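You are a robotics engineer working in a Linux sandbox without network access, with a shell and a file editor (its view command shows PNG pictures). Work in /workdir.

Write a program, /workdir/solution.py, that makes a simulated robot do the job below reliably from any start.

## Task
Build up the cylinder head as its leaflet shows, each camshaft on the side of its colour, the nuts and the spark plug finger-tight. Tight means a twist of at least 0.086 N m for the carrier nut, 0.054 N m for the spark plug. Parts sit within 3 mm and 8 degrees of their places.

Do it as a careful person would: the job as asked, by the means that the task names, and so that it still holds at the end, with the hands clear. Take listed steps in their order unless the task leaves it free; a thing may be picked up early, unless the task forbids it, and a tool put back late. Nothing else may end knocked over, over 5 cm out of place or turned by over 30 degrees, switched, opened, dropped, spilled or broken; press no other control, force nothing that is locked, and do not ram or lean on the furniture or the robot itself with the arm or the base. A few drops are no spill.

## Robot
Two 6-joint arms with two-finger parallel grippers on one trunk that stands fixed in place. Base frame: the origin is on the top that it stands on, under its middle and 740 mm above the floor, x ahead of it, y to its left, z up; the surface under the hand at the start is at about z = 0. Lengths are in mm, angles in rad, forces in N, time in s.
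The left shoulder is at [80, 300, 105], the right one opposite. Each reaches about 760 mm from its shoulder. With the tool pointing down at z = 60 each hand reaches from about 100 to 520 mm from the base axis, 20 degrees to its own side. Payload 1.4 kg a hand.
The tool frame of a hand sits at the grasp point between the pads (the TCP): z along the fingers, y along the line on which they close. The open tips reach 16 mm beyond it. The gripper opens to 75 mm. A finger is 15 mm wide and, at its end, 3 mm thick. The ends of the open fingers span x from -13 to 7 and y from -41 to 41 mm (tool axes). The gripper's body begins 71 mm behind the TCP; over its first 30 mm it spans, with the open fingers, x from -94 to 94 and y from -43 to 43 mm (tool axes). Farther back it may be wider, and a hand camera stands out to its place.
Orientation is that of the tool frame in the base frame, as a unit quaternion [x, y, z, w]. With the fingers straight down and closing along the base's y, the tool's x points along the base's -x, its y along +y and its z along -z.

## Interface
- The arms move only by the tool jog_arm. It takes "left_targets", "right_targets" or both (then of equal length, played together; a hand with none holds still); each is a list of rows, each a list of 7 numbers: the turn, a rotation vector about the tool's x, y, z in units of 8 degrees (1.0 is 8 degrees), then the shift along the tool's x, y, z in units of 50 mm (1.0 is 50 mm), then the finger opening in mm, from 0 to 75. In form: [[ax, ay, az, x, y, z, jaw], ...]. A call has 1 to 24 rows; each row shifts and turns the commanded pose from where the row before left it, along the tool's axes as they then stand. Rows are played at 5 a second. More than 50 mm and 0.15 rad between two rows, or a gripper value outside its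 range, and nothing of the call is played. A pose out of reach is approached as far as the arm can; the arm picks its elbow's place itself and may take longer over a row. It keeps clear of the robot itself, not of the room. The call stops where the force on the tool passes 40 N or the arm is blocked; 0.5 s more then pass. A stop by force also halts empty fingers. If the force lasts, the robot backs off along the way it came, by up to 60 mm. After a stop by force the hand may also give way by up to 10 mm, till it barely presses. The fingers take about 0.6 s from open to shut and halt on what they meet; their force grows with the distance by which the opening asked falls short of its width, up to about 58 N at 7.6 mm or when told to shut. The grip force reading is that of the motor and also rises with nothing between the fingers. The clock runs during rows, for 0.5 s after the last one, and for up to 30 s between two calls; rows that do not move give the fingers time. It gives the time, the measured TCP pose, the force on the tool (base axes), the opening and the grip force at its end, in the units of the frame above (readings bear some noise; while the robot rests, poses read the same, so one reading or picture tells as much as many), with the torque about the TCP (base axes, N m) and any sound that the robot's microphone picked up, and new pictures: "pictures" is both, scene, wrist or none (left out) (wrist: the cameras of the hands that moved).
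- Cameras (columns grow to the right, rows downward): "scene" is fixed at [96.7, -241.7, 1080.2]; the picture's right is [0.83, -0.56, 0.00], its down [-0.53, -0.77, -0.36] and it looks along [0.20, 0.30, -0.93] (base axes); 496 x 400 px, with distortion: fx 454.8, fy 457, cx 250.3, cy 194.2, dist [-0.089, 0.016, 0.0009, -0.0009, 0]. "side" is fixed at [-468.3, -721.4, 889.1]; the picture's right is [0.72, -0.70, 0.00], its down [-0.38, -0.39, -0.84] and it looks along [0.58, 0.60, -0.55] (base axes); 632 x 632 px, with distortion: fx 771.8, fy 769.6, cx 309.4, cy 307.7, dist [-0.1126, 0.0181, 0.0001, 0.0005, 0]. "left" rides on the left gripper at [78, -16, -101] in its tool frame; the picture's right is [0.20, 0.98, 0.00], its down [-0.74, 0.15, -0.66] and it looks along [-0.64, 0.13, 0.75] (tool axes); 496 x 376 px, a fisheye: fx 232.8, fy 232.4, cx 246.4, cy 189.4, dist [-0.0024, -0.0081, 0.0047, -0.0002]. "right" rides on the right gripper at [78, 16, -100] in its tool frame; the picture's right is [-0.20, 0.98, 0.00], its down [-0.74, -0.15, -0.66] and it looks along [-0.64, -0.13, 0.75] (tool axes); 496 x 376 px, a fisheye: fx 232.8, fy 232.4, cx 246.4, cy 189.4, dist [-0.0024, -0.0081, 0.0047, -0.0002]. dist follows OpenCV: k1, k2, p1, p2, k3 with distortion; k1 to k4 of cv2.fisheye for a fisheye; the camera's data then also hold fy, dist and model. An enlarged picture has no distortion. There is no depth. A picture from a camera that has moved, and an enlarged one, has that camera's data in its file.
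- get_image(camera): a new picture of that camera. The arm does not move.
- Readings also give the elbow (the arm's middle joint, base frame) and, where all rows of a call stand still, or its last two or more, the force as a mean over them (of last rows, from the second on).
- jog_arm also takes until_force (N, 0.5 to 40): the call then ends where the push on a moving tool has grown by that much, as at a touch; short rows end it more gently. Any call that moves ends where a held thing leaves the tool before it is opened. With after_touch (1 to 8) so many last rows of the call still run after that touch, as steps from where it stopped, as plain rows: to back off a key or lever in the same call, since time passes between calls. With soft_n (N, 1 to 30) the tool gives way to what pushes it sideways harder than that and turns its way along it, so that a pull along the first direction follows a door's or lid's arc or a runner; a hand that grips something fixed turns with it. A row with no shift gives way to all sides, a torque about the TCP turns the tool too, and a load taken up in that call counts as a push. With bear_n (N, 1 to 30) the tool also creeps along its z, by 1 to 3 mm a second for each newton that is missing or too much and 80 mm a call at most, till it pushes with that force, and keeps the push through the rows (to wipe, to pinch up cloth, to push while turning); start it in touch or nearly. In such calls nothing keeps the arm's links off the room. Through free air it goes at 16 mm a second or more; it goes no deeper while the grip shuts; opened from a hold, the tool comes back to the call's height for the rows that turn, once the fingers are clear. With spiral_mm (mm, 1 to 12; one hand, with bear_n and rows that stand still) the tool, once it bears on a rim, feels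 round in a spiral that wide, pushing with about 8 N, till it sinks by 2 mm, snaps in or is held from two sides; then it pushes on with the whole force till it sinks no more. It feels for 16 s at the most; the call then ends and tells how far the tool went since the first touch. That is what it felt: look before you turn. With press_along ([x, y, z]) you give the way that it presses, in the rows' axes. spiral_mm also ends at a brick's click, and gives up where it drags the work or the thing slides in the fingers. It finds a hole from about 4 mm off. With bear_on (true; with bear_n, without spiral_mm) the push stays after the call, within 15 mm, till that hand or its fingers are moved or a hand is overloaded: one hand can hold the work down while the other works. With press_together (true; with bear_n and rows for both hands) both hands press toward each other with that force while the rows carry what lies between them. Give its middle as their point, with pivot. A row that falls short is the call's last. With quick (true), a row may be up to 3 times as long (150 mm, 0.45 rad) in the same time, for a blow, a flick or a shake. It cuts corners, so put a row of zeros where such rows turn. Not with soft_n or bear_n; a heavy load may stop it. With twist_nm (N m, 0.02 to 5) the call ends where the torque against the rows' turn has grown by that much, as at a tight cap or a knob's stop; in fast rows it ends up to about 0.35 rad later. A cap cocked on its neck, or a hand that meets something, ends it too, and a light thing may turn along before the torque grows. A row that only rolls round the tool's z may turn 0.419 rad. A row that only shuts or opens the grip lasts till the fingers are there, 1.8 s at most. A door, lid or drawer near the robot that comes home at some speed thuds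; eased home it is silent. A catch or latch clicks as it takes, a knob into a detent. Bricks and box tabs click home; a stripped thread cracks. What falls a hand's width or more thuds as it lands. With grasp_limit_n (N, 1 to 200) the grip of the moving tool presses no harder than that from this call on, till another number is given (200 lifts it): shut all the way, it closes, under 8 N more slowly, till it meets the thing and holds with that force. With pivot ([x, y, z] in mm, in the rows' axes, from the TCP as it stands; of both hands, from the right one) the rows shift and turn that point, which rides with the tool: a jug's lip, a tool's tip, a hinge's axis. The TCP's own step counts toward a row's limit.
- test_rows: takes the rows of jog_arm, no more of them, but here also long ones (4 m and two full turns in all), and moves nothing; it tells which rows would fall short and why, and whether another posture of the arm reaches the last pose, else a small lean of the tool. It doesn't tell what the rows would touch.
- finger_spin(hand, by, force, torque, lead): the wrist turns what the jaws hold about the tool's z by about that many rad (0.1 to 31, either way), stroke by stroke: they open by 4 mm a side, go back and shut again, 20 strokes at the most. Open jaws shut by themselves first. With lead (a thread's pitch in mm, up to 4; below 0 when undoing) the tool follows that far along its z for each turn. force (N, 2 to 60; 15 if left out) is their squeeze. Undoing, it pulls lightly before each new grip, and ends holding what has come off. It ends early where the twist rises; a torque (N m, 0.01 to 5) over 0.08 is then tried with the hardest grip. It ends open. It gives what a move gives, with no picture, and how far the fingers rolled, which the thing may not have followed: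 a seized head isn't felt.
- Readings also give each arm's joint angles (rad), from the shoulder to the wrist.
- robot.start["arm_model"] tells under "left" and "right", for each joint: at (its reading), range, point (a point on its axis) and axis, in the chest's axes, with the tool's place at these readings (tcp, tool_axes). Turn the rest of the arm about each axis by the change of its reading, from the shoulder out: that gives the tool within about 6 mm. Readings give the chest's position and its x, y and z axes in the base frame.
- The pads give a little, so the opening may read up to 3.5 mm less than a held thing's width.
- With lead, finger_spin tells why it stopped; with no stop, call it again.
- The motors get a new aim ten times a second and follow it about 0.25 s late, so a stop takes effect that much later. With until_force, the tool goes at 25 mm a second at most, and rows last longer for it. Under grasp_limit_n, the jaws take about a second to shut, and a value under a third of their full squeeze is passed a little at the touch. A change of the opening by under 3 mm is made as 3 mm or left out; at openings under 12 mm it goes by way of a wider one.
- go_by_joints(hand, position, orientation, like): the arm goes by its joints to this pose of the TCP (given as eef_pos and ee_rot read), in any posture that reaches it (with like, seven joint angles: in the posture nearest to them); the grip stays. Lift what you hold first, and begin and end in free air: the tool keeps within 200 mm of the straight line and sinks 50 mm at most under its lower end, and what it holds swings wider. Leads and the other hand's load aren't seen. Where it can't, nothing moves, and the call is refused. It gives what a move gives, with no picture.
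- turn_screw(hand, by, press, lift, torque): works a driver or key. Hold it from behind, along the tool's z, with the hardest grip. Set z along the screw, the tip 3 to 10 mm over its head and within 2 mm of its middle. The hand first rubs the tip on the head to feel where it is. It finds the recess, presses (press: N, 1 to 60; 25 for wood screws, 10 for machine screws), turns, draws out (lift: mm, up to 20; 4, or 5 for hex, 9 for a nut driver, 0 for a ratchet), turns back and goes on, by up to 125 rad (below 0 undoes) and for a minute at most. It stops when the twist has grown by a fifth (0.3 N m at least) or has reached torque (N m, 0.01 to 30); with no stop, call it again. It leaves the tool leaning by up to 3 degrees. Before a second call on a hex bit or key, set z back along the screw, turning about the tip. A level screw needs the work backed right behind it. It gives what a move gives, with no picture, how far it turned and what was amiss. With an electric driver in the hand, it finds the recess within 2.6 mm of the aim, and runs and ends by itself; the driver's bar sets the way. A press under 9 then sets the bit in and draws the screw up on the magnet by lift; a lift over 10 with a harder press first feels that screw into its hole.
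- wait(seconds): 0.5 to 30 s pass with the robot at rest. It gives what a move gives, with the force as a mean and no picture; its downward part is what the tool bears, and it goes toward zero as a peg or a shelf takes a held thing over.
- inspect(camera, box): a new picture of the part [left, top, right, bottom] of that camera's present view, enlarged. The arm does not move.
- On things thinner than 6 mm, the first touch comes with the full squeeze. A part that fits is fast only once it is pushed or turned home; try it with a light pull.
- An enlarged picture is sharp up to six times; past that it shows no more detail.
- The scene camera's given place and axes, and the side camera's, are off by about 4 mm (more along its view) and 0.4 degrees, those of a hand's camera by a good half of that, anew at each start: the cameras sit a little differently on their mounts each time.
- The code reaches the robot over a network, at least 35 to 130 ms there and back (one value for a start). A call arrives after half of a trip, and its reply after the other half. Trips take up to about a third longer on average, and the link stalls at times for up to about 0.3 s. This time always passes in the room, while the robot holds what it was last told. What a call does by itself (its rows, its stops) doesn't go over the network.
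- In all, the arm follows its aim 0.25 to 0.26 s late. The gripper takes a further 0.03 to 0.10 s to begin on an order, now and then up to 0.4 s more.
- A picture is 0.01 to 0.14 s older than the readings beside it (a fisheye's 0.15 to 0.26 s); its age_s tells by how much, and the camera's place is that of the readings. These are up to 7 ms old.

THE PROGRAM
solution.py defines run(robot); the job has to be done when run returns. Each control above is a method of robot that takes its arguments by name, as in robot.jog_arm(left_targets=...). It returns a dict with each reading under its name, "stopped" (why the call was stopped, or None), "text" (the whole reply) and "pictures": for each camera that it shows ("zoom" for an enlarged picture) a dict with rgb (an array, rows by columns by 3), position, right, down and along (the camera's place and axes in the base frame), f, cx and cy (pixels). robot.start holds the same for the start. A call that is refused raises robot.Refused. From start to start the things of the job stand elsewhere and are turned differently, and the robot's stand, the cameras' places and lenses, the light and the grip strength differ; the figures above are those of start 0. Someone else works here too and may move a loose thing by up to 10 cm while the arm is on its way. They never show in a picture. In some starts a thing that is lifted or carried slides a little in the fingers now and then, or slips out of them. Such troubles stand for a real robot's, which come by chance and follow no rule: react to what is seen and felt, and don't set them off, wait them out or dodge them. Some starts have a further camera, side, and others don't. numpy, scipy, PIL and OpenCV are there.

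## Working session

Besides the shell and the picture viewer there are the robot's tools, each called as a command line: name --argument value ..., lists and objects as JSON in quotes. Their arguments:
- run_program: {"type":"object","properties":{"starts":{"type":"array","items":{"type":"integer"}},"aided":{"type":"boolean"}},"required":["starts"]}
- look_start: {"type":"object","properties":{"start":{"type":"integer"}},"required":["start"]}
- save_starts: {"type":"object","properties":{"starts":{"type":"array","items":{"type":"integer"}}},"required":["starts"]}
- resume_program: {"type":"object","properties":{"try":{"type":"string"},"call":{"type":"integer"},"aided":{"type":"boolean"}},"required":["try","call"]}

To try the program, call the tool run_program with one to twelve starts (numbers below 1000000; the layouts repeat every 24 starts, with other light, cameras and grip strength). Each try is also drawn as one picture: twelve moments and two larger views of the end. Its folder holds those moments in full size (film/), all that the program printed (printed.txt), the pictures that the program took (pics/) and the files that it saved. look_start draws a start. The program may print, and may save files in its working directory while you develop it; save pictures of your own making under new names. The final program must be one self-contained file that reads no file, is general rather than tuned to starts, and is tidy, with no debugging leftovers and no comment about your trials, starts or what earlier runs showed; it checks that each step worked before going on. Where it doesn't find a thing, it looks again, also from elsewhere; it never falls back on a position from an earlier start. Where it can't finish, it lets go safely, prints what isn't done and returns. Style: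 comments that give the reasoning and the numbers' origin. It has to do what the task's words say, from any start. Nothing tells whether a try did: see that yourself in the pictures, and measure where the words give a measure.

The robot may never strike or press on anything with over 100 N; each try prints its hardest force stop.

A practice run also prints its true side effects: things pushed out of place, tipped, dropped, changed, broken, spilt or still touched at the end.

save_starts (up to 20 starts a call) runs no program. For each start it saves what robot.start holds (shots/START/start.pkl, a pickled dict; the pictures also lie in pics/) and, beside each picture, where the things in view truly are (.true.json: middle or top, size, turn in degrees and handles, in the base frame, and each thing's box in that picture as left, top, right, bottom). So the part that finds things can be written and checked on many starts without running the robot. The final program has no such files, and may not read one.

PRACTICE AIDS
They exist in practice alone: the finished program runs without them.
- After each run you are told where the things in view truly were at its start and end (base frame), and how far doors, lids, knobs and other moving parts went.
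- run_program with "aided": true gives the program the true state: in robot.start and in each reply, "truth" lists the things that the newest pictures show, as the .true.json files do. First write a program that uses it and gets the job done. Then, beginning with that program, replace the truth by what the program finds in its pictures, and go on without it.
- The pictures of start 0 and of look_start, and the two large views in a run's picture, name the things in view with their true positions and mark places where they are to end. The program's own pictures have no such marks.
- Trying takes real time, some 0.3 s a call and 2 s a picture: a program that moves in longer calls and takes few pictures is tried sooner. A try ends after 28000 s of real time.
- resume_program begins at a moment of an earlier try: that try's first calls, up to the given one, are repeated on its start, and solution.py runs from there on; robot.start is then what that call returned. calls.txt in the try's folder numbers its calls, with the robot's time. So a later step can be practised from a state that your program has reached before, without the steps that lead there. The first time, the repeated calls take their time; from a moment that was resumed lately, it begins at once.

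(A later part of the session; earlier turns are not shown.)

```bash
cd /workdir; cat src/80_job.py
```

```text
# ---------------------------------------------------------------------------
# The job.
# ---------------------------------------------------------------------------
# The leaflet's steps in their order: kind, colour, and the seat in the head's frame.
STEPS = ([(TAPPET, None, shift(a * VALVE_X, b * VALVE_Y, 62.0)) for a in (1, -1) for b in SIGNS]
         + [(PLUG, None, shift(z=62.2))]
         + [(DOWEL, None, shift(0, b * WALL_Y, 87.0)) for b in SIGNS]
         + [(CAMSHAFT, "blue", shift(VALVE_X, 0, WALL_TOP)), (CAMSHAFT, "red", shift(-VALVE_X, 0, WALL_TOP))]
         + [(CARRIER, None, shift(0, b * WALL_Y, WALL_TOP)) for b in SIGNS]
         + [(NUT, None, shift(a * STUD_X, b * WALL_Y, 116.0)) for a, b in ((1, -1), (-1, 1), (1, 1), (-1, -1))])
TUCKED = np.array([0, -0.2, 1.3, 1.45, 0, 0])     # the hand is 300 mm up, over everything on the bench
PARKED = np.array([2.1, 0.2, 1.2, 1.3, 0, 0])     # the left arm, behind the bench and out of the cameras' way
# A thread counts as tight once it takes this much more twist (N m) than it did running free: over
# both 0.086 and 0.054, and under the 0.2 at which the fingers slip on the plug's insulator.
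TIGHT_TWIST = 0.12
FREE_TWIST = 0.08                                 # what the wrist's own friction reads as
TRIES = 30


class Job:
    def __init__(self, robot):
        self.robot = robot
        self.arms = [Arm(robot, name) for name in ("left", "right")]
        self.arm = None                           # the one that is out; the other one is parked
        self.eye, self.world = None, None
        self.done, self.attempt = [], None        # the steps, and the tool's pose for the move in hand
        self.trouble = None                       # what last went wrong

    # -- getting about -----------------------------------------------------------------------
    def swing(self, arm, outward):
        """Between the parking place and the tucked pose, high over the bench."""
        side = np.array([1 if arm.name == "left" else -1, 1, 1, 1, 1, 1])
        aside = side * np.r_[1.7, TUCKED[1:]]
        marks = [aside, TUCKED] if outward else [np.r_[arm.q[0], TUCKED[1:]], aside, side * PARKED]
        arm.follow(joint_lines(arm, [arm.q] + marks, 38.0))

    def park(self):
        arm = self.arm
        if arm:
            arm.bias = np.eye(4)
            arm.follow(route(arm, np.r_[arm.q[0], TUCKED[1:]], self.world.space()))
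            self.swing(arm, False)
            self.arm = None

    def use(self, arm):
        if arm is not self.arm:
            self.park()
            self.arm = arm
            self.swing(arm, True)
        if not arm.calibrated:
            self.calibrate()

    def go(self, T):
        arm = self.arm
        arm.bias = np.eye(4)
        q = leant(arm, T)
        if q is None:
            raise Trouble(f"the {arm.name} arm does not reach so far")
        arm.follow(route(arm, q, self.world.space()))

    def rise(self, by, learn=0):
        """Up and away, as far as the arm can."""
        arm = self.arm
        if abs(apply(arm.pose, TIPS)[2] + by / 2 - arm.base[2]) < 30 and (arm.part or abs(arm.pose[2, 1]) < 0.07):
            return arm.heave(by)
        for height in np.arange(by, 0, -4.0):
            goal = raised(arm, arm.pose, height, empty=not arm.part)
            if goal is not None and arm.line(goal):
                return arm.move(goal, 8.0, learn)

    # -- getting to know the place -----------------------------------------------------------
    def begin(self):
        for arm in self.arms:
            # A hand may start right beside the head, so it first goes straight up.
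            start = arm.pose
            arm.follow([q for z in range(15, 130, 15) if (q := lifted(arm, start, z)) is not None] or [arm.q])
            arm.anchor()
            self.swing(arm, False)
        fixed = [FixedCamera(self.robot, name) for name in ("scene", "side") if name in self.robot.start["pictures"]]
        for eye in fixed + self.arms + fixed:
            if eye in self.arms:
                self.swing(eye, True)
            head = spot_head(eye)
            if eye in self.arms:
                self.swing(eye, False)
            if head is not None:
                break
        else:
            raise Impasse("no camera shows the cylinder head")
        self.eye = eye if eye in fixed else fixed[0]
        self.world = World(Bench(head, spot_leaflet(self.eye, head)), self.arms)
        self.overview()
        # The bare head shows its edges best, so the right arm is calibrated now if it may be wanted.
        for arm in self.arms[::-1]:
            if arm.reach(head[:3, 3]) < 600:
                self.persist(lambda: self.use(arm) or True, 1)
        self.find(lambda: not any(map(self.world.lacks, KINDS)), 12)

    def calibrate(self):
        """Look at the head from poses that differ in the wrist's roll and pitch, and in the arm's reach."""
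        arm, world, head = self.arm, self.world, self.world.head
        azimuth, reach = arm.azimuth(head[:3, 3]), arm.reach(head[:3, 3])
        sightings, mounted, (shape, screens) = [], False, world.landmark(KINDS)
        for other in self.arms:                   # the fixed camera's error is the same for both
            if other.calibrated:
                arm.foot = arm.base + (other.foot - other.base) * (1, 1, 0)
        # Two spare poses stand in for views that fail.
        for roll, lean, back, z in ((0, 0.15, 60, 168), (1.2, 0.15, 0, 168), (-1.0, 0.15, 50, 168), (0, 0.6, 130, 135),
                                    (0, -0.1, -10, 200), (0.5, 0.3, 90, 180), (-0.5, 0.3, 90, 180)):
            if len(sightings) == 5:
                break
            try:
                self.go(tool_down(arm.around(azimuth, np.clip(reach - back, 190, 450), z), azimuth + roll, lean))
                mounted = mounted or find_mount(arm)
                view = arm.look(apply(head, HEAD_MIDDLE), 105 if sightings else 125)
            except Trouble:
                log(" cal failed", __import__("sys").exc_info()[1].args[0])  # DEV
                continue
            view.screens += screens
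            support, seen = sight_head(view, arm.pose, shape, head, len(sightings))
            show(view, [(shape, seen)], f"cal {support:.2f}")  # DEV
            log(" cal", arm.name, mounted, support, to_step(inv(head) @ seen) * [1, 1, 1, 57, 57, 57])  # DEV
            if support > 0.7:
                sightings.append((arm.sagged(arm.q), inv(view.camera) @ seen))
                solve_offsets(arm, sightings, head)
        if len(sightings) < 3:
            raise Trouble(f"the {arm.name} hand's camera does not make out the head")
        arm.calibrated = True
        log(" offsets", arm.offsets * 1e3, "foot", arm.foot - arm.base)  # DEV

    def overview(self):
        """Survey the bench with the fixed camera, the arms out of its way."""
        self.park()
        views = [self.eye.look(middle, 150) for middle in tiles(self.eye, self.world.places[::2], 150)]
        for view in filter(None, views):
            view.screens = [arm.limbs() for arm in self.arms]
        self.world.survey(list(filter(None, views)))

    def vantages(self, places, chances):
        """Poses from which a hand's camera sees some places, as (worth, arm, joints), the best first."""
        found, space, screens = [], self.world.space(), self.world.screens()
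        for arm, out, aside, roll in itertools.product(self.arms, (230, 320, 410, 500), (-0.3, 0, 0.3),
                                                       (0, -0.8, 0.8, -1.5, 1.5)):
            azimuth = arm.azimuth(places.mean(axis=0)) + aside
            q = leant(arm, tool_down(arm.around(azimuth, out, 160), azimuth + roll, 0.1))
            if q is None or abs(out - arm.reach(places.mean(axis=0))) > 300:
                continue
            T = arm.pose_at(q)
            camera = T @ arm.mount
            seen = in_sight(self.robot, arm.name, camera, places, 25)
            if seen.any() and space.clearance(hand_solids(arm, 75), T) > 18:
                seen &= unhidden(screens + [(hand_shape(round(arm.gap)), T)], camera[:3, 3], places, 6.0)
                worth = chances[seen] @ np.minimum(300 / norm(places[seen] - camera[:3, 3]), 1)
                found.append((worth * (1 - 0.03 * abs(roll)) * (1 if arm is self.arms[0] else 0.5), arm, q))
        return sorted(found, key=lambda f: -f[0])

    def find(self, found, looks):
        """Look about until something is found: where it most likely is, and each time from elsewhere."""
        used = []
        for count in range(looks):
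            if found():
                break
            if count % 12 == 6 and self.done:
                self.overview()
                continue
            places, chances = self.world.likeliest()
            for _, arm, q in [v for v in self.vantages(places, chances)
                              if all(np.abs(v[2] - other).max() > 0.2 for other in used)][:3]:
                used.append(q)
                try:
                    self.use(arm)
                    self.go(arm.pose_at(q))
                    # A long thing is often cut off by the border of the closer picture.
                    wide = any(self.world.lacks(kind) for kind in KINDS if kind.long)
                    views = [arm.look(places.mean(axis=0), radius) for radius in (115, 200)[:1 + wide]]
                except Trouble:
                    continue
                log(" look", arm.name, places.mean(axis=0).round(), chances.sum())  # DEV
                known = list(self.world.parts)
                self.world.survey(views)
                # From afar, any long edge may pass for a part that lies askew.
                for part in [p for p in self.world.parts if p not in known and p.kind.long and self.world.lost]:
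                    with suppress(Trouble):
                        self.pinpoint(part, 14)
                show(views[-1], [(p.kind.outline, p.pose) for p in self.world.parts], "find")  # DEV
                break
            self.world.discount(places)
        return found()

    # -- close looks -------------------------------------------------------------------------
    def register(self, point=None, radius=105, bare=False):
        """Look at the head, and take it that the hand is off by as much as the head seems to be.

        Without a point it looks at all of the head that is in view, and allows for a larger error.
        The carriers cover most of the head's top, so they count as part of it; but they have half a
        millimetre of play, so for an aim it is taken bare.
        """
        arm, head, wide = self.arm, self.world.head, point is None
        shape, screens = self.world.landmark(() if bare else (CARRIER,))
        if wide:
            points = apply(head, HEAD.points)
            points = points[in_sight(self.robot, arm.name, arm.camera, points, 20)]
            if len(points) < 50:
                raise Trouble("the head is not in view")
            point = points.mean(axis=0)
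        view = arm.look(point, radius)
        view.screens += screens
        if wide:
            support, seen = search(view, shape, [head], 6,
                                   lambda T: doubt(T, [3, 3, 3, 0.01, 0.01, 0.01], shift(*point)),
                                   apply(inv(head), point), False, 2)[0]
        else:
            seen = fit(view, shape, head, doubt(head, [1, 1, 1, 0.003, 0.003, 0.003], arm.pose), NARROWING[1:])
            support = view.support(shape, seen)[0]
        show(view, [(shape, seen)], f"head {support:.2f}")  # DEV
        log("   head", support, view.support(shape, seen)[1], apply(head @ inv(seen), point) - point)  # DEV
        if support > 0.55:
            arm.bias = head @ inv(seen) @ arm.bias
        elif wide:
            raise Trouble("the head is not made out")
        else:
            self.register()

    def examine(self, part, reach, seat=None):
        """Measure where a part is. Tells whether it was made out."""
        arm, kind, before = self.arm, part.kind, part.pose
        view = arm.look(part.middle, kind.radius + reach + 5)
        view.screens += self.world.screens(part)
        on_head = self.world.on_head(part.middle)
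        support, seen = locate(view, kind, before, reach, part.askew, on_head)
        show(view, [(kind.shape, seen), (kind.shape, before)][:1], f"part {support:.2f}", kind.name, before)  # DEV
        log("   part", support, apply(seen, kind.middle) - part.middle, to_step(inv(before) @ seen)[3:] / DEG, true(kind, seen))  # DEV
        if support < kind.least:
            return False
        part.pose = seen
        if kind is CAMSHAFT:
            return True
        if seat is not None:
            # A picture hardly tells how far off a part is, but it is on the seat's axis.
            eye = view.camera[:3, 3]
            ray = part.middle - eye
            slide = ray * (ray[:2] @ (seat[:2, 3] - eye[:2]) / (ray[:2] @ ray[:2]) - 1)
            if norm(slide) < 7:
                part.pose = shift(*slide) @ part.pose
        elif not (on_head or part.askew and (abs(seen[2, 0]) > 2.5 * DEG or part.middle[2] > 16)):
            # It stands at a known height; what seems otherwise is the arm's error.
            fix = shift(z=(kind.middle if part.askew else apply(before, kind.middle))[2] - part.middle[2])
            arm.bias, part.pose = fix @ arm.bias, fix @ part.pose
        return True

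    def miss(self, part):
        self.world.lose(part)
        raise Trouble(f"the {part.kind.name} is not where it was")

    def pinpoint(self, part, reach):
        """Measure a part that is to be handled. One that is not there is struck off."""
        if not self.examine(part, reach):
            self.miss(part)

    def confirm(self, part, seat, there=True):
        """Measure how a part lies on the head; if that is unclear, from two other sides too."""
        arm = self.arm
        for turn in (0, 0.9, -0.9):
            with suppress(Trouble):
                if turn or not there:
                    self.go(tool_down((*part.middle[:2], 172), arm.azimuth(part.middle) + turn, 0.15))
                    self.register()
                self.register(part.middle, 75)
                if self.examine(part, 5, seat):
                    part.checked = True
                    log("  confirm", part.kind.name, offset(part, seat)[0], offset(part, seat)[1] / DEG)  # DEV
                    return
        self.miss(part)

    def check_hold(self, fresh=False):
        """Make sure that the part is in the fingers, and measure how; it may have slid."""
        arm = self.arm
        if arm.gap >= 4:
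            support, hold, as_was = locate_held(arm)
            log("   held", support, as_was, arm.gap, to_step(shift(z=-10) @ hold @ inv(arm.hold) @ shift(z=10)) * [1, 1, 1, 57, 57, 57], true(arm.part.kind, arm.pose @ hold))  # DEV
            # The first measure, against the plain table, is the better one unless it clearly fails.
            if support > arm.part.kind.least and (fresh or support > as_was + 0.1):
< truncated lines 285-350 >
        """A picture leaves open by 3 mm how far off the plug's end is; a touch on the rim of its hole tells."""
        arm = self.arm
        # The rim is from 5.3 to 12.8 mm out. The plug's tip, which meets it, stands 0.8 mm proud of the thread.
        rim = shift(*9 * unit(np.cross(EZ, hole[:3, 3] - arm.camera[:3, 3])) + 0.8 * EZ) @ hole
        arm.move(shift(z=7) @ rim @ inv(arm.hold), 6.0)
        self.register(hole[:3, 3], 62)
        arm.heave(-11 - (arm.pose @ arm.hold - rim)[2, 3])
        # The push bends the arm, and may tip the plug in the fingers.
        self.register(hole[:3, 3], 62)
        self.check_hold()
        plug = arm.pose @ arm.hold
        ray = unit(plug[:3, 3] - arm.camera[:3, 3])
        # The touch is good to 0.4 mm in height, the picture to 2 mm in depth; a flat ray lets the touch tell less.
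        slide = (rim - plug)[2, 3] * ray[2] / (ray[2] ** 2 + (0.4 / 2) ** 2)
        log("   gauge2", (rim - plug)[2, 3], slide, ray, true(PLUG, plug), true(PLUG, shift(*slide * ray) @ plug))  # DEV
        if abs(slide) < 8:
            arm.hold = inv(arm.pose) @ shift(*slide * ray) @ plug
        arm.heave(5)

    def aim(self, place):
        """Bring the held part to a pose just over the head, by what the camera sees of the head."""
        arm, kind = self.arm, self.arm.part.kind
        goal, point = place @ inv(arm.hold), arm.hold[:3, 3]
        turn = 0.35 * DEG if kind.long else 2 * DEG             # 0.4 mm at a carrier's stud holes
        arm.move(shift(z=2) @ goal, 6.0)
        for _ in range(4):
            arm.settle(goal, point, 0.35, 1.2, 1.0 * DEG, turn, 10)
            self.register(place[:3, 3] - 8 * EZ, max(62, kind.radius + 10), bare=True)
            error = arm.error(goal, point)
            log("   aim", error[:3], error[3:] / DEG)  # DEV
            if norm(error[:2]) < 0.5 and abs(error[5]) < 1.3 * turn:
                break

    def lower(self, place, start, enough):
        """Let the held part down from start mm over a pose. Tells whether it came to within enough of it."""
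        arm = self.arm
        goal, point = place @ inv(arm.hold), arm.hold[:3, 3]
        for z in np.arange(start - 3.5, -20, -3.5):
            arm.move(shift(z=z) @ goal, 6.0, 0)
            height = -arm.error(goal, point)[2]
            log("    z", z, -arm.error(goal, point)[:3], arm.reply[arm.name + "_ft_force"], true(arm.part.kind, arm.pose @ arm.hold))  # DEV
            # The arm gives 2 mm to the newton: 3 mm is a touch, 11 mm a push that a chamfer turns aside.
            if height - z > (3.0 if height < enough else 11.0):
                break
        return height < enough

    def let_go(self, opening):
        arm, part = self.arm, self.arm.part
        part.pose = arm.pose @ arm.hold
        log("   unload", (arm.centre - arm.unloaded[0]) * 1e3, (arm.width - arm.unloaded[1]) * 1e3)  # DEV
        arm.unload()
        self.world.parts.append(part)
        arm.release(opening)
        before = apply(arm.pose, TIPS)  # DEV
        self.rise(overhead(part.kind, part.pose, arm.pose) + 3)
        log("   risen", apply(arm.pose, TIPS) - before)  # DEV

    def set_down(self, place, opening, rack=None):
        """Lay the held part on the table, in the camshafts' rest or back where it came from."""
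        arm, part = self.arm, self.arm.part
        high = 16.0 if rack or part.kind is PLUG else 8.0     # over the V-blocks, or the stand's boss
        self.go(shift(z=high + 14) @ place @ inv(arm.hold))
        if rack:
            place = inv(rack.pose) @ place
            self.examine(rack, 14)                # if the shaft hides it, it is taken to be where it was
            place = rack.pose @ place
        self.check_hold()
        above = shift(z=high) @ place @ inv(arm.hold)
        arm.move(above, 6.0)
        arm.settle(above, arm.hold[:3, 3], 1.2, 3.0, 1.5 * DEG, 1.5 * DEG)
        self.lower(place, high, 4.0)
        self.let_go(opening)
        part.pose = place
        if part.kind is CARRIER:                  # one that was let go on an edge has fallen flat
            part.pose = place @ rolled(-carrier_roll(place))
            part.pose[2, 3] += 9 - part.middle[2]
        if arm is not self.arms[0]:               # it would be in the left arm's way
            self.park()

    def deliver(self, seat):
        """Put the held part into its seat or, failing that, down where it can be taken better."""
        arm, part, kind = self.arm, self.arm.part, self.arm.part.kind
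        part.pose = arm.pose @ arm.hold if kind is not CAMSHAFT else part.pose
        plan = Plan(self.world, self.arms, part, seat)
        # A nut that is held by its corners (by its flats the gap reads 12 mm) would tip as it met the stud.
        steady = part.misses < 5 and not (kind is NUT and arm.gap > 12.7)
        station = plan.delivery(arm, Grasp(inv(arm.hold), arm.gap + 1.5), steady)
        log(" deliver", "seat" if station.site is plan.goal else station.place[:3, 3].round(), station.cost, station.stroke / DEG, camshaft_roll(station.place) / DEG)  # DEV
        self.attempt = station.place @ inv(arm.hold)
        if station.site is not plan.goal:
            return self.set_down(station.place, station.opening, station.site.rack)
        place = shift(z=-plan.end * (not kind.thread)) @ station.place
        start = kind.entry + 2.5 - (place[2, 3] - seat[2, 3])
        if norm((arm.pose @ arm.hold)[:3, 3] - place[:3, 3]) > start + 20:
            self.go(shift(z=start + 20) @ place @ inv(arm.hold))
        # The picture is least sure along its line of sight, so later tries are spread that way.
        along = unit((place[:3, 3] - arm.camera[:3, 3]) * (1, 1, 0))
        place = shift(*along * (0, 0, 0.7, -0.7, 0, 1.3, -1.3)[part.misses % 7]) @ place
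        self.register()
        self.check_hold()
        if kind is PLUG:
            self.gauge(shift(z=kind.entry - plan.end) @ place)
        self.aim(shift(z=start) @ place)
        arm.heave(start - 7 - (arm.pose @ arm.hold - place)[2, 3])
        log("    dip", start - 7, (arm.pose @ arm.hold - place)[:3, 3], true(kind, arm.pose @ arm.hold))  # DEV
        if not self.lower(place, start - 7, kind.drop) and not kind.thread:
            self.check_hold()                     # if it has slid just now, it only seems too high
        away = (arm.pose @ arm.hold - place)[:3, 3]
        # A nut that has slid off the stud's end goes down beside it: aside, or well below the thread's start.
        if away[2] > kind.drop or kind is NUT and (norm(away[:2]) > 4.2 or away[2] < -2.8):
            arm.move(shift(z=start + 8) @ place @ inv(arm.hold), 6.0, 0)
            raise Trouble(f"the {kind.name} did not go in")
        if kind is CAMSHAFT:
            arm.move(shift(*seat[:3, :3] @ (-2.0, 0, -0.7)) @ arm.pose, 6.0, 0)
            log("    z side", -arm.error(place @ inv(arm.hold), arm.hold[:3, 3])[:3], true(kind, arm.pose @ arm.hold))  # DEV
        if station.stroke:
            # The thread only catches under a light push, and has to before the part is let go.
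            self.turn(place, arm.hold, (-3.0, 0), (-3.4, station.stroke))
        self.let_go(station.opening)
        part.askew = kind is CAMSHAFT
        self.confirm(part, seat)

    def turn(self, place, hold, start, end, jaw=None):
        """Turn the hand about a part's axis, between two (height, clockwise angle) pairs."""
        arm = self.arm
        marks = np.linspace(start, end, int(abs(end[1] - start[1]) / (7.9 * DEG)) + 2)[1:]
        path = [arm.joints_for(place @ shift(z=z) @ rot_z(-angle) @ inv(hold), 0.01) for z, angle in marks]
        if any(q is None for q in path):
            raise Trouble("the wrist cannot make the stroke")
        arm.follow(path, 0.4 * (arm.gap > 17 and jaw is None), jaw)

    def tighten(self, part, seat):
        """Screw a part home stroke by stroke, till it is down and resists."""
        station = Plan(self.world, self.arms, part, seat).screwing()
        arm, kind, place, stroke = station.arm, part.kind, station.place, station.stroke
        log(" tighten", arm.name, "grasp", kind.grasps.index(station.grasp), station.cost, stroke / DEG)  # DEV
        self.use(arm)
        travel, pitch = kind.thread
        hold, lead = inv(station.grasp.pose), pitch * stroke / (2 * np.pi)
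        height = offset(part, seat)[0][2]
        arm.jaw = opening = station.opening + 2               # room for a nut's corners
        T = shift(z=height) @ place @ station.grasp.pose
        self.attempt, part.pose = T, shift(z=height) @ place
        self.go(shift(z=overhead(kind, part.pose, T) + 8) @ T)
        self.register()
        self.approach(part, station.grasp, 1.2)
        arm.move(T, 6.0, 0)
        twists, firm = [FREE_TWIST] * 3, False
        for count in range(int(2 * travel / lead) + 6):
            arm.settle(shift(z=height) @ place @ inv(hold), hold[:3, 3], 1.3, 1.3, 2 * DEG, 4 * DEG, 4)
            if count % 5 == 4:
                part.pose = shift(z=height) @ place
                self.register(part.middle, 75)
                self.examine(part, 5, seat)
                log("  height", offset(part, seat)[0])  # DEV
                height = max(offset(part, seat)[0][2], 0.0)
            press = 3.0 if height > travel - pitch else 0.5
            # Near the end the stroke is made in short steps, to feel the twist rise before the jaws slip.
            marks = np.linspace((height - press, 0), (height - press - lead, stroke),
                                2 if height > lead + 0.7 else round(stroke / (15 * DEG)) + 1)
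            for start, end in zip(marks, marks[1:]):
                self.turn(place, hold, start, end, jaw=0 if arm.jaw else None)
                twists.append(arm.reply[arm.name + "_moment"][2])
                log("    turn", count, height, end[1] / DEG, -arm.error(place @ shift(z=end[0]) @ rot_z(-end[1]) @ inv(hold), hold[:3, 3])[:3], "M", twists[-1], "gap", arm.gap)  # DEV
                # One reading is only good to 0.03 N m, so three are taken together.
                firm = np.mean(twists[-3:]) > min(np.median(twists), 1.5 * FREE_TWIST) + TIGHT_TWIST
                if firm:
                    break
            if arm.gap < 4:
                raise Trouble(f"the fingers lost the {kind.name}")
            height = max(height - lead, 0.0)
            arm.release(opening)
            if firm:
                break
            self.turn(place, hold, (height, end[1]), (height, 0))
        part.pose = shift(z=height) @ place
        self.rise(overhead(kind, part.pose, arm.pose) + 3)
        self.confirm(part, seat)
        part.tight = firm and offset(part, seat)[0][2] < 1.2
        if not part.tight:
            raise Trouble(f"the {kind.name} did not screw home")

    def recover(self):
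        """After a step has failed: note what the hand holds, get it into free air and know its command."""
        arm = self.arm
        if self.attempt is not None:
            self.world.failures.append(self.attempt)
        if arm is None:
            return
        if not arm.sure:
            self.rise(25)
            arm.anchor()
        if arm.part:
            arm.part.misses += 1
        if arm.part and arm.gap < 4:
            arm.part.pose = arm.pose @ arm.hold
            self.world.lose(arm.part)
            arm.unload()
        if not arm.part:
            if arm.jaw == 0:
                arm.release(max(arm.gap + 9, 20))
            self.rise(25)

    # -- the steps ---------------------------------------------------------------------------
    def advance(self, kind, colour, seat):
        """Make the next move toward filling a seat. Tells whether it is filled."""
        world = self.world
        if self.arm and self.arm.part:
            return self.deliver(seat)
        # A part that has just gone missing is sought first, for it may lie in the way, or in the seat.
        if world.lost and not world.lost[-1].sought:
            self.find(lambda: not world.lacks(kind), 8)
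            for part in world.lost:
                part.sought = True
        if not self.find(lambda: world.loose(kind, colour), 40):
            raise Impasse(f"no {kind.name} is to be found")
        part = min(world.loose(kind, colour),
                   key=lambda p: (not world.on_head(p.middle), p.tries // 3, norm(p.middle - seat[:3, 3])))
        away, angle = offset(part, seat)
        if not part.checked and world.on_head(part.middle) and norm(away[:2]) < 8:
            self.use(self.arms[0])
            self.confirm(part, seat, there=False)
        elif kind.thread and norm(away[:2]) < 3 and away[2] < kind.thread[0] + 2:
            part.seated = part.tight
            if not part.tight:
                self.tighten(part, seat)
        # Of the 3 mm and 8 degrees that the task allows, some is left for the measure's own error.
        elif norm(away[:2]) < 2.4 and -3 < away[2] < 1.8 and angle < 5.5 * DEG:
            part.seated = True
        else:
            part.tries += 1
            self.fetch(part, seat)
        if part.seated:
            part.pose = seat @ shift(*away[:2]) if kind.long else seat
        return part.seated

    def persist(self, move, tries):
        """Make a move again and again, whatever goes wrong in it, till it tells that it is through."""
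        for _ in range(tries):
            try:
                self.attempt = None
                if move():
                    return True
            except (Trouble, self.robot.Refused, np.linalg.LinAlgError) as trouble:
                log("TROUBLE", str(trouble))  # DEV
                self.trouble = str(trouble)
                with suppress(Trouble):
                    self.recover()
        return False

    def install(self, step):
        kind, colour, seat = step
        log("STEP", len(self.done), kind.name)  # DEV
        self.trouble = "it would not stay in its seat"
        if not self.persist(lambda: self.advance(kind, colour, self.world.head @ seat), TRIES):
            raise Impasse(f"a {kind.name} could not be fitted ({self.trouble})")
        self.done.append(step)

    def leave(self):
        """Make the next move toward empty hands and parked arms. Tells whether they are."""
        arm = self.arm
        if arm and arm.part:
            self.set_down(arm.part.origin, arm.gap + 9)
        self.park()
        return True


def run(robot):
    job = Job(robot)
    try:
        job.begin()
        for step in STEPS:
            job.install(step)
    except Exception as reason:                   # whatever it is, the hands have to be cleared
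        print(f"Stopped: {reason}.")
    if not job.persist(job.leave, 4):
        print(f"The arms could not be cleared away: {job.trouble}.")
    left = Counter(f"{colour or ''} {kind.name}".strip() for kind, colour, _ in STEPS[len(job.done):])
    print("Not done: " + ", ".join(f"{n} x {name}" for name, n in left.items()) if left else "The head is built up.")
```

```bash
cd /workdir; sed -n 283,352p src/80_job.py; cat src/70_plan.py
```

```text
            # The first measure, against the plain table, is the better one unless it clearly fails.
            if support > arm.part.kind.least and (fresh or support > as_was + 0.1):
                arm.hold = hold
        if arm.gap < 4:
            raise Trouble(f"the {arm.part.kind.name} has slipped out")

    # -- handling ----------------------------------------------------------------------------
    def approach(self, part, grasp, within):
        """Bring the open fingers to just over a part."""
        arm = self.arm
        above = over(arm, part.kind, part.pose, part.pose @ grasp.pose, spare=8 * DEG)
        if above is None:
            raise Trouble(f"the {part.kind.name} is just out of reach")
        if norm(arm.error(above, TIPS)[:3]) > 10:
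            arm.move(above)
        arm.settle(above, TIPS, within, 4.0, 1.5 * DEG, 2.5 * DEG, clear=True)

    def fetch(self, part, seat):
        """Take a part, unless a close look first shows that it has to be planned again."""
        station = Plan(self.world, self.arms, part, seat).taking()
        if station is None:
            # The others go first, which may clear the way. Then it is sought afresh, for it may not be what it seemed.
            stuck(part, seat, None)  # DEV
            part.tries += 3
            if part.tries > 7:
                self.world.lose(part)
            raise Trouble(f"no hand can take the {part.kind.name} where it lies")
        arm, kind, grasp = station.arm, part.kind, station.grasp
        log(" fetch", kind.name, part.middle.round(), arm.name, "grasp", (kind.grasps + kind.last_resorts).index(grasp), station.cost, station.total)  # DEV
        if not arm.calibrated:
            return self.use(arm)
        self.use(arm)
        part.pose, arm.jaw = station.place, station.opening
        self.attempt = T = part.pose @ grasp.pose
        self.go(over(arm, kind, part.pose, T, HOVER))
        if self.world.on_head(part.middle):
            self.register()
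        # The second look, from just over the part, leaves little room for the arm's errors.
        for reach, most_shift, most_turn, within in ((14, 7, 6 * DEG, 1.5), (4, 12, 35 * DEG, 1.2)):
            self.pinpoint(part, reach)
            change, T = to_step(inv(T) @ part.pose @ grasp.pose), part.pose @ grasp.pose
            if norm(change[:3]) > most_shift or norm(change[3:]) > most_turn:
                return
            self.approach(part, grasp, within)
        arm.move(shift(z=1) @ T, 6.0, 0)
        # Friction alone leaves the hand up to 6 mm high.
        if arm.error(T, TIPS)[2] > -9:
            arm.settle(T, TIPS, 1.2, 0.9, 1.5 * DEG, 2.5 * DEG, 7)
        if arm.error(T, TIPS)[2] < -3:
            raise Trouble(f"the fingers landed on something by the {kind.name}")
        arm.grip(0)
        log("   grasp", arm.error(T, TIPS)[:3], "gap", arm.gap, arm.reply[arm.name + "_grip_force"])  # DEV
        # The pads give by up to 3.5 mm; a nut is 2 mm wider over its corners, and a lobe is not round.
        least, most = (2 * LOBE_BASE, grasp.width + 2.5) if kind is CAMSHAFT else (grasp.width, grasp.width + 0.7)
        if not least - 3.6 < arm.gap < most:
            arm.release(station.opening)
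            raise Trouble(f"the fingers did not close on the {kind.name} as planned")
        # The jaws have centred the part and squared it to themselves.
        arm.load(part, from_step(to_step(inv(arm.pose) @ T) * (1, 0, 1, 0, 1, 0)) @ inv(grasp.closed.pose))
        part.sure, part.checked, part.misses, part.origin = True, False, 0, inv(arm.bias) @ arm.pose @ arm.hold
        self.world.lost = [p for p in self.world.lost if self.world.lacks(p.kind)]
        self.world.parts.remove(part)
        # What the arm falls short by as it lifts is the part's weight.
        self.rise(station.site.rise + 8 * (kind is CAMSHAFT), 0.9 if kind.long else 0)
        log("   load", (arm.centre - arm.unloaded[0]) * 1e3)  # DEV
        self.check_hold(fresh=True)

    def gauge(self, hole):
        """A picture leaves open by 3 mm how far off the plug's end is; a touch on the rim of its hole tells."""
        arm = self.arm


# ---------------------------------------------------------------------------
# Planning: which hand takes a part, how, and where it puts it. A part that no
# one grasp brings to its seat is set down on the way and taken afresh.
# ---------------------------------------------------------------------------
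HOVER = 25.0                                      # how far the hand stays back for its first look
RELAY_COST = 7.0                                  # a plain move from table to seat costs about 4
# Strokes of the wrist on a thread, in steps of SPINS, and what each costs. A nut's flats come
# round every 60 degrees; for the first stroke alone, less will do.
STROKES = {8: 0.0, 4: 3.0}
FIRST_STROKES = {8: 0.0, 4: 1.5, 2: 4.0, 0: 8.0}
TOPPLE = 30.0                                     # a square bar let go so many degrees off a face falls onto it


def overhead(kind, place, T):
    """How far the tool has to rise from a grasp for its tips to be well over the part."""
    return min(apply(place, kind.shape.corners)[:, 2].max() - apply(T, TIPS)[2] + 7, 34.0)


def over(arm, kind, place, T, back=0.0, spare=0.0):
    """The tool's pose just over a part that it is to take at T; drawn back, that for the first look."""
    return raised(arm, T, overhead(kind, place, T), back, spare)


class Station:
    """One way for a hand to be at a site: its grasp, the part's pose, and the jaws' opening."""

    def __init__(self, cost, site, arm, grasp, place, opening, stroke=0.0):
        self.cost, self.site, self.arm, self.grasp = cost, site, arm, grasp
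        self.place, self.opening, self.stroke = place, opening, stroke
        self.vetted = False

    def allowed(self):
        """Whether the robot lets the hand be here, and 5 mm nearer to itself; asked only close to it."""
        arm, T = self.arm, self.place @ self.grasp.pose
        away = min(T[:2, 3], T[:2, 3] - arm.base[:2], key=norm)
        if norm(away) > 260:
            return True
        gate = leant(arm, tool_down(arm.around(arm.azimuth(T[:3, 3]), 260, 120), arm.azimuth(T[:3, 3])))
        high = leant(arm, shift(z=overhead(self.site.kind, self.place, T)) @ T @ shift(z=-HOVER))
        low, nearer = (arm.joints_for(P, 0.02) for P in (T, shift(*(-5 * unit(away))) @ T))
        if any(q is None for q in (gate, high, low, nearer)):
            return False
        return arm.allowed([*np.linspace(arm.q, gate, 9)[1:], *np.linspace(gate, high, 7)[1:], low, nearer])


class Site:
    """Where a part is taken or put, as the (cost, pose) pairs that it may have there."""

    def __init__(self, world, part, places, taking, rise=20.0, strokes=None):
        self.kind, self.places, self.taking, self.rise, self.strokes = part.kind, places, taking, rise, strokes
        self.space = world.space(part).near(places[0][1][:3, 3])
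        self.screens = world.screens(part)
        self.head = apply(world.head, HEAD_MIDDLE) if world.on_head(places[0][1][:3, 3]) else None
        self.failures = [F for F in world.failures if norm((F - places[0][1])[:3, 3]) < 90]
        self.rack = None                          # what the part is laid in, if not the head
        # Reaching down over a part, the fingers want 6 mm a side; at a pinch, or to let go, 3.5 do.
        self.slacks = ((6.0, 0.0), (3.5, 2.0)) if taking and not strokes else ((3.5, 0.0),)       # and their costs
        self._stations = {}

    def rate(self, arm, grasp, place):
        """The cost and the jaws' opening for one pose of the part; the cost is infinite if it can't be."""
        T = place @ grasp.pose
        if T[2, 2] > -0.42:                       # past 65 degrees the hand's body would meet the table
            return np.inf, 0
        # The head guides a part for some way; elsewhere the hand may soon begin to lean.
        joints = [arm.joints_for(P) for P in (T, shift(z=self.rise if self.head is not None else 10) @ T)]
        if any(q is None for q in joints):
            return np.inf, 0
        poses = [T] + [over(arm, self.kind, place, T, back) for back in (0, HOVER) * self.taking]
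        if any(P is None for P in poses):
            return np.inf, 0
        # If a small part has slid up in the fingers, they meet the table first, and it drops the rest of the way.
        best, floor = (np.inf, 0), 1.5 if self.taking or self.kind.long else -3.0
        for slack, cost in self.slacks:
            solids = hand_solids(arm, grasp.width + 2 * slack)
            room = min(min(self.space.clearance(solids, P), lowest(solids[-3:], P) - 3) for P in poses[::2])
            if room > 0.8 and lowest(solids, T) > floor:
                best = min(best, (cost + 5 / room, grasp.width + 2 * slack))
            if best[0] < 2:
                break
        if best[0] == np.inf:
            return best
        spare = np.minimum(joints - JOINT_LOW, JOINT_HIGH - joints).min()
        # Far out, each joint's error counts for more.
        cost = best[0] + 0.12 / spare + 0.15 * abs(joints[0][5]) + 3 * (1 + T[2, 2]) + (arm.reach(T[:3, 3]) / 450) ** 4
        cost += 4 * angle_between(T[:3, 2], poses[-1][:3, 2])
        cost += 8 * max(0.95 - joints[0][2], 0)    # with the elbow nearly straight, the hand hunts up and down
        # What has failed is not tried in just the same way again.
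        cost += sum(1.5 * math.exp(-(norm(step[3:]) / (25 * DEG)) ** 2 - (norm(step[:3]) / 20) ** 2)
                    for step in (to_step(inv(F) @ T) for F in self.failures))
        if self.head is not None:                 # the camera sees little of what is behind it
            cost += max(apply(inv(T), self.head)[0], 0) / 25
        if self.taking:
            marks = apply(place, self.kind.shape.corners[::len(self.kind.shape.corners) // 11 + 1])
            cost += 5 * (1 - unhidden(self.screens, (poses[2] @ arm.mount)[:3, 3], marks, -1.0).mean())
        return cost, best[1]

    def stations(self, arm, grasp):
        """All ways to be here with a grasp, the best first."""
        if (arm, grasp) not in self._stations:
            rated = [self.rate(arm, grasp, place) for _, place in self.places]
            found = []
            for k, (extra, place) in enumerate(self.places):
                # On a thread the places are the SPINS, and a stroke runs clockwise through them.
                for steps, more in (self.strokes or {0: 0.0}).items():
                    cost = extra + more + np.mean([rated[k - n][0] for n in range(steps + 1)])
                    if cost < np.inf:
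                        found.append(Station(cost, self, arm, grasp, place, rated[k][1], steps * 15 * DEG))
            self._stations[arm, grasp] = sorted(found, key=lambda s: s.cost)
        return self._stations[arm, grasp]

    def cost(self, arm, grasp):
        stations = self.stations(arm, grasp)
        return stations[0].cost if stations else np.inf


def cheapest(choices):
    """The least total of some (other costs, site, arm, grasp), and that choice; rates no more than it must."""
    best = np.inf, None
    for choice in sorted(choices, key=lambda c: c[0]):
        other, site, arm, grasp = choice
        if other >= best[0]:
            break
        if other + site.cost(arm, grasp) < best[0]:
            best = other + site.cost(arm, grasp), choice
    return best


def best_station(choices):
    """The best station of some choices that the robot allows; None if there is none."""
    while (best := cheapest(choices))[1]:
        total, (_, site, arm, grasp) = best
        station = site.stations(arm, grasp)[0]
        if station.vetted or station.allowed():
            station.vetted, station.total = True, total
            return station
        site.stations(arm, grasp).pop(0)
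    return None


class Plan:
    """The ways to bring a part to a seat."""

    def __init__(self, world, arms, part, seat):
        self.world, self.arms, self.part, self.kind = world, arms, part, part.kind
        self.seat = seat
        # The hand's way ends where the thread begins; a plain part falls the last 1.5 mm by itself.
        self.end = self.kind.thread[0] if self.kind.thread else 1.5
        self.goal = Site(world, part, [(cost, seat @ shift(z=self.end) @ turn) for cost, turn in self.kind.seatings],
                         False, self.kind.entry + 6 - self.end, self.kind.thread and FIRST_STROKES)
        self._relays = {}

    @staticmethod
    def arm_cost(arm):
        """The left arm has the head before it; the right one has to be brought out, and calibrated once."""
        return 0.0 if arm.name == "left" else 1.5 if arm.calibrated else 3.0

    @cached_property
    def last_grasps(self):
        """The (cost, arm, grasp) with which the part can be put into its seat."""
        grasps = [(grasp.cost + self.arm_cost(arm) + self.goal.cost(arm, grasp.closed), arm, grasp)
                  for arm in self.arms for grasp in self.kind.grasps]
        return [choice for choice in grasps if choice[0] < np.inf]

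    def relay(self, places, extra=0.0, otherwise=np.inf, rack=None, put=None):
        """A site to set the part down at, and the cost from there on. put are its poses as it is let go, if others."""
        again = Site(self.world, self.part, [(0.0, T) for T in places], True)
        onward = cheapest([(cost, again, arm, grasp) for cost, arm, grasp in self.last_grasps])[0]
        site = Site(self.world, self.part, [(0.0, T) for T in put or places], False)
        site.rack = rack
        return RELAY_COST + extra + min(onward, otherwise), site

    @cached_property
    def rack_relays(self):
        """A camshaft does not roll away in its rest, and there the hand has room to tilt and turn it upright.

        One that is still rolled too far for the last grasp is set down there again.
        """
        space, relays = self.world.space(self.part), []
        for rack in self.world.loose(RACK) * (self.kind is CAMSHAFT):
            for slot in RACK_SLOTS:
                if space.clearance(self.kind.shape.solids, shift(z=8) @ rack.pose @ slot) > 2:
                    relays += [self.relay([rack.pose @ slot @ rot_y(k * 12 * DEG)], 0.0, 15 + 1.5 * abs(k), rack)
                               for k in range(-14, 16)]
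        return relays

    def table_relays(self, first, topples):
        """Free spots on the table that both the first arm and the left one reach well.

        A carrier that has fallen over is stood on one edge there, to topple a quarter turn nearer upright.
        """
        kind, world, left = self.kind, self.world, self.arms[0]
        rest = kind.rests[0][0]
        if kind is CAMSHAFT:                      # on the table it keeps the roll that it has, at best
            rest = rest @ rot_y(camshaft_roll(self.part.pose))
            rest = shift(z=-apply(rest, kind.shape.corners)[:, 2].min()) @ rest
        space, spots, relays = world.space(self.part), [], []
        for spot in sorted(world.places[world.bench.free(world.places, 45)] * (1, 1, 0),
                           key=lambda p: (first.reach(p) - 290) ** 2 + (left.reach(p) - 290) ** 2):
            if (len(spots) < 5 and all(norm(spot - other) > 55 for other in spots) and norm(spot) > 190
                    and min(arm.reach(spot) for arm in self.arms) > 190
                    and norm(space.cloud[:, :2] - spot[:2]).min() > 42):
                spots.append(spot)
        for spot, spin in itertools.product(spots, SPINS[::2] if kind.long else SPINS[:1]):
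            T = shift(*spot) @ spin @ rest
            if space.clearance(kind.shape.solids, T) > 14 and world.bench.free(apply(T, kind.shape.corners)).all():
                places = [T @ turn for turn in (kind.turns if kind.long else SPINS)]
                if kind is CAMSHAFT:
                    relays.append(self.relay(places, 25.0, 40.0 if first is not left else np.inf))
                else:
                    # On its edge its middle is 3 mm higher; the last of the way down is felt.
                    roll = 90 * (topples - 1) + TOPPLE
                    tipped = [shift(z=10) @ P @ rolled(side * roll) for P in places for side in SIGNS]
                    relays.append(self.relay(places, put=topples and tipped))
        return relays

    def onward(self, arm, grasp):
        """The choices of where to set the part down on the way."""
        toward = grasp.closed.pose[:3, 2]
        topples = round(abs(math.atan2(toward[1], -toward[2])) / (90 * DEG)) if self.kind is CARRIER else 0
        if (arm, topples) not in self._relays:    # the plug does not stand by itself
            self._relays[arm, topples] = [] if self.kind is PLUG else self.rack_relays + self.table_relays(arm, topples)
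        return [(cost, site, arm, grasp.closed) for cost, site in self._relays[arm, topples] if cost < np.inf]

    def delivery(self, arm, grasp, direct=True):
        """Where to put the part once it is held."""
        station = best_station([(0.0, self.goal, arm, grasp)]) if direct else None
        if station is None or station.cost > RELAY_COST + 5:
            station = best_station(self.onward(arm, grasp) + [(0.0 if direct else 100.0, self.goal, arm, grasp)])
        if station is None:
            raise Trouble(f"there is nowhere to put the {self.kind.name} as it is held")
        return station

    def taking(self):
        """How to take the part from where it lies; None if no hand can."""
        kind, part = self.kind, self.part
        rise = kind.entry + 5 if self.world.on_head(part.middle) else 20.0
        site = Site(self.world, part, [(0.0, part.pose @ turn) for turn in kind.turns], True, rise)
        for grasps in (kind.grasps, kind.last_resorts):
            takes = [(grasp.cost + self.arm_cost(arm), arm, grasp) for arm in self.arms for grasp in grasps
                     if site.stations(arm, grasp)]
            if grasps is kind.last_resorts:       # it is enough to get the part out; they are too many to follow up
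                takes = sorted(takes, key=lambda take: take[0] + site.cost(*take[1:]))[:20]
            choices = [(cost + self.goal.cost(arm, grasp.closed), site, arm, grasp) for cost, arm, grasp in takes]
            station = best_station(choices)
            if station is None or station.total > RELAY_COST + 8:
                choices += [(cost + cheapest(self.onward(arm, grasp))[0], site, arm, grasp)
                            for cost, arm, grasp in takes]
                station = best_station(choices)
            if station:
                return station
            site.slacks += ((2.2, 6.0),)
        return None

    def screwing(self):
        """How to hold the part, which is on its thread, to turn it home."""
        site = Site(self.world, self.part, [(0.0, self.seat @ spin) for spin in SPINS], True, 20.0, STROKES)
        station = best_station([(grasp.cost + self.arm_cost(arm), site, arm, grasp)
                                for arm in self.arms for grasp in self.kind.grasps])
        if station is None:
            raise Trouble(f"no hand can turn the {self.kind.name}")
        return station
```

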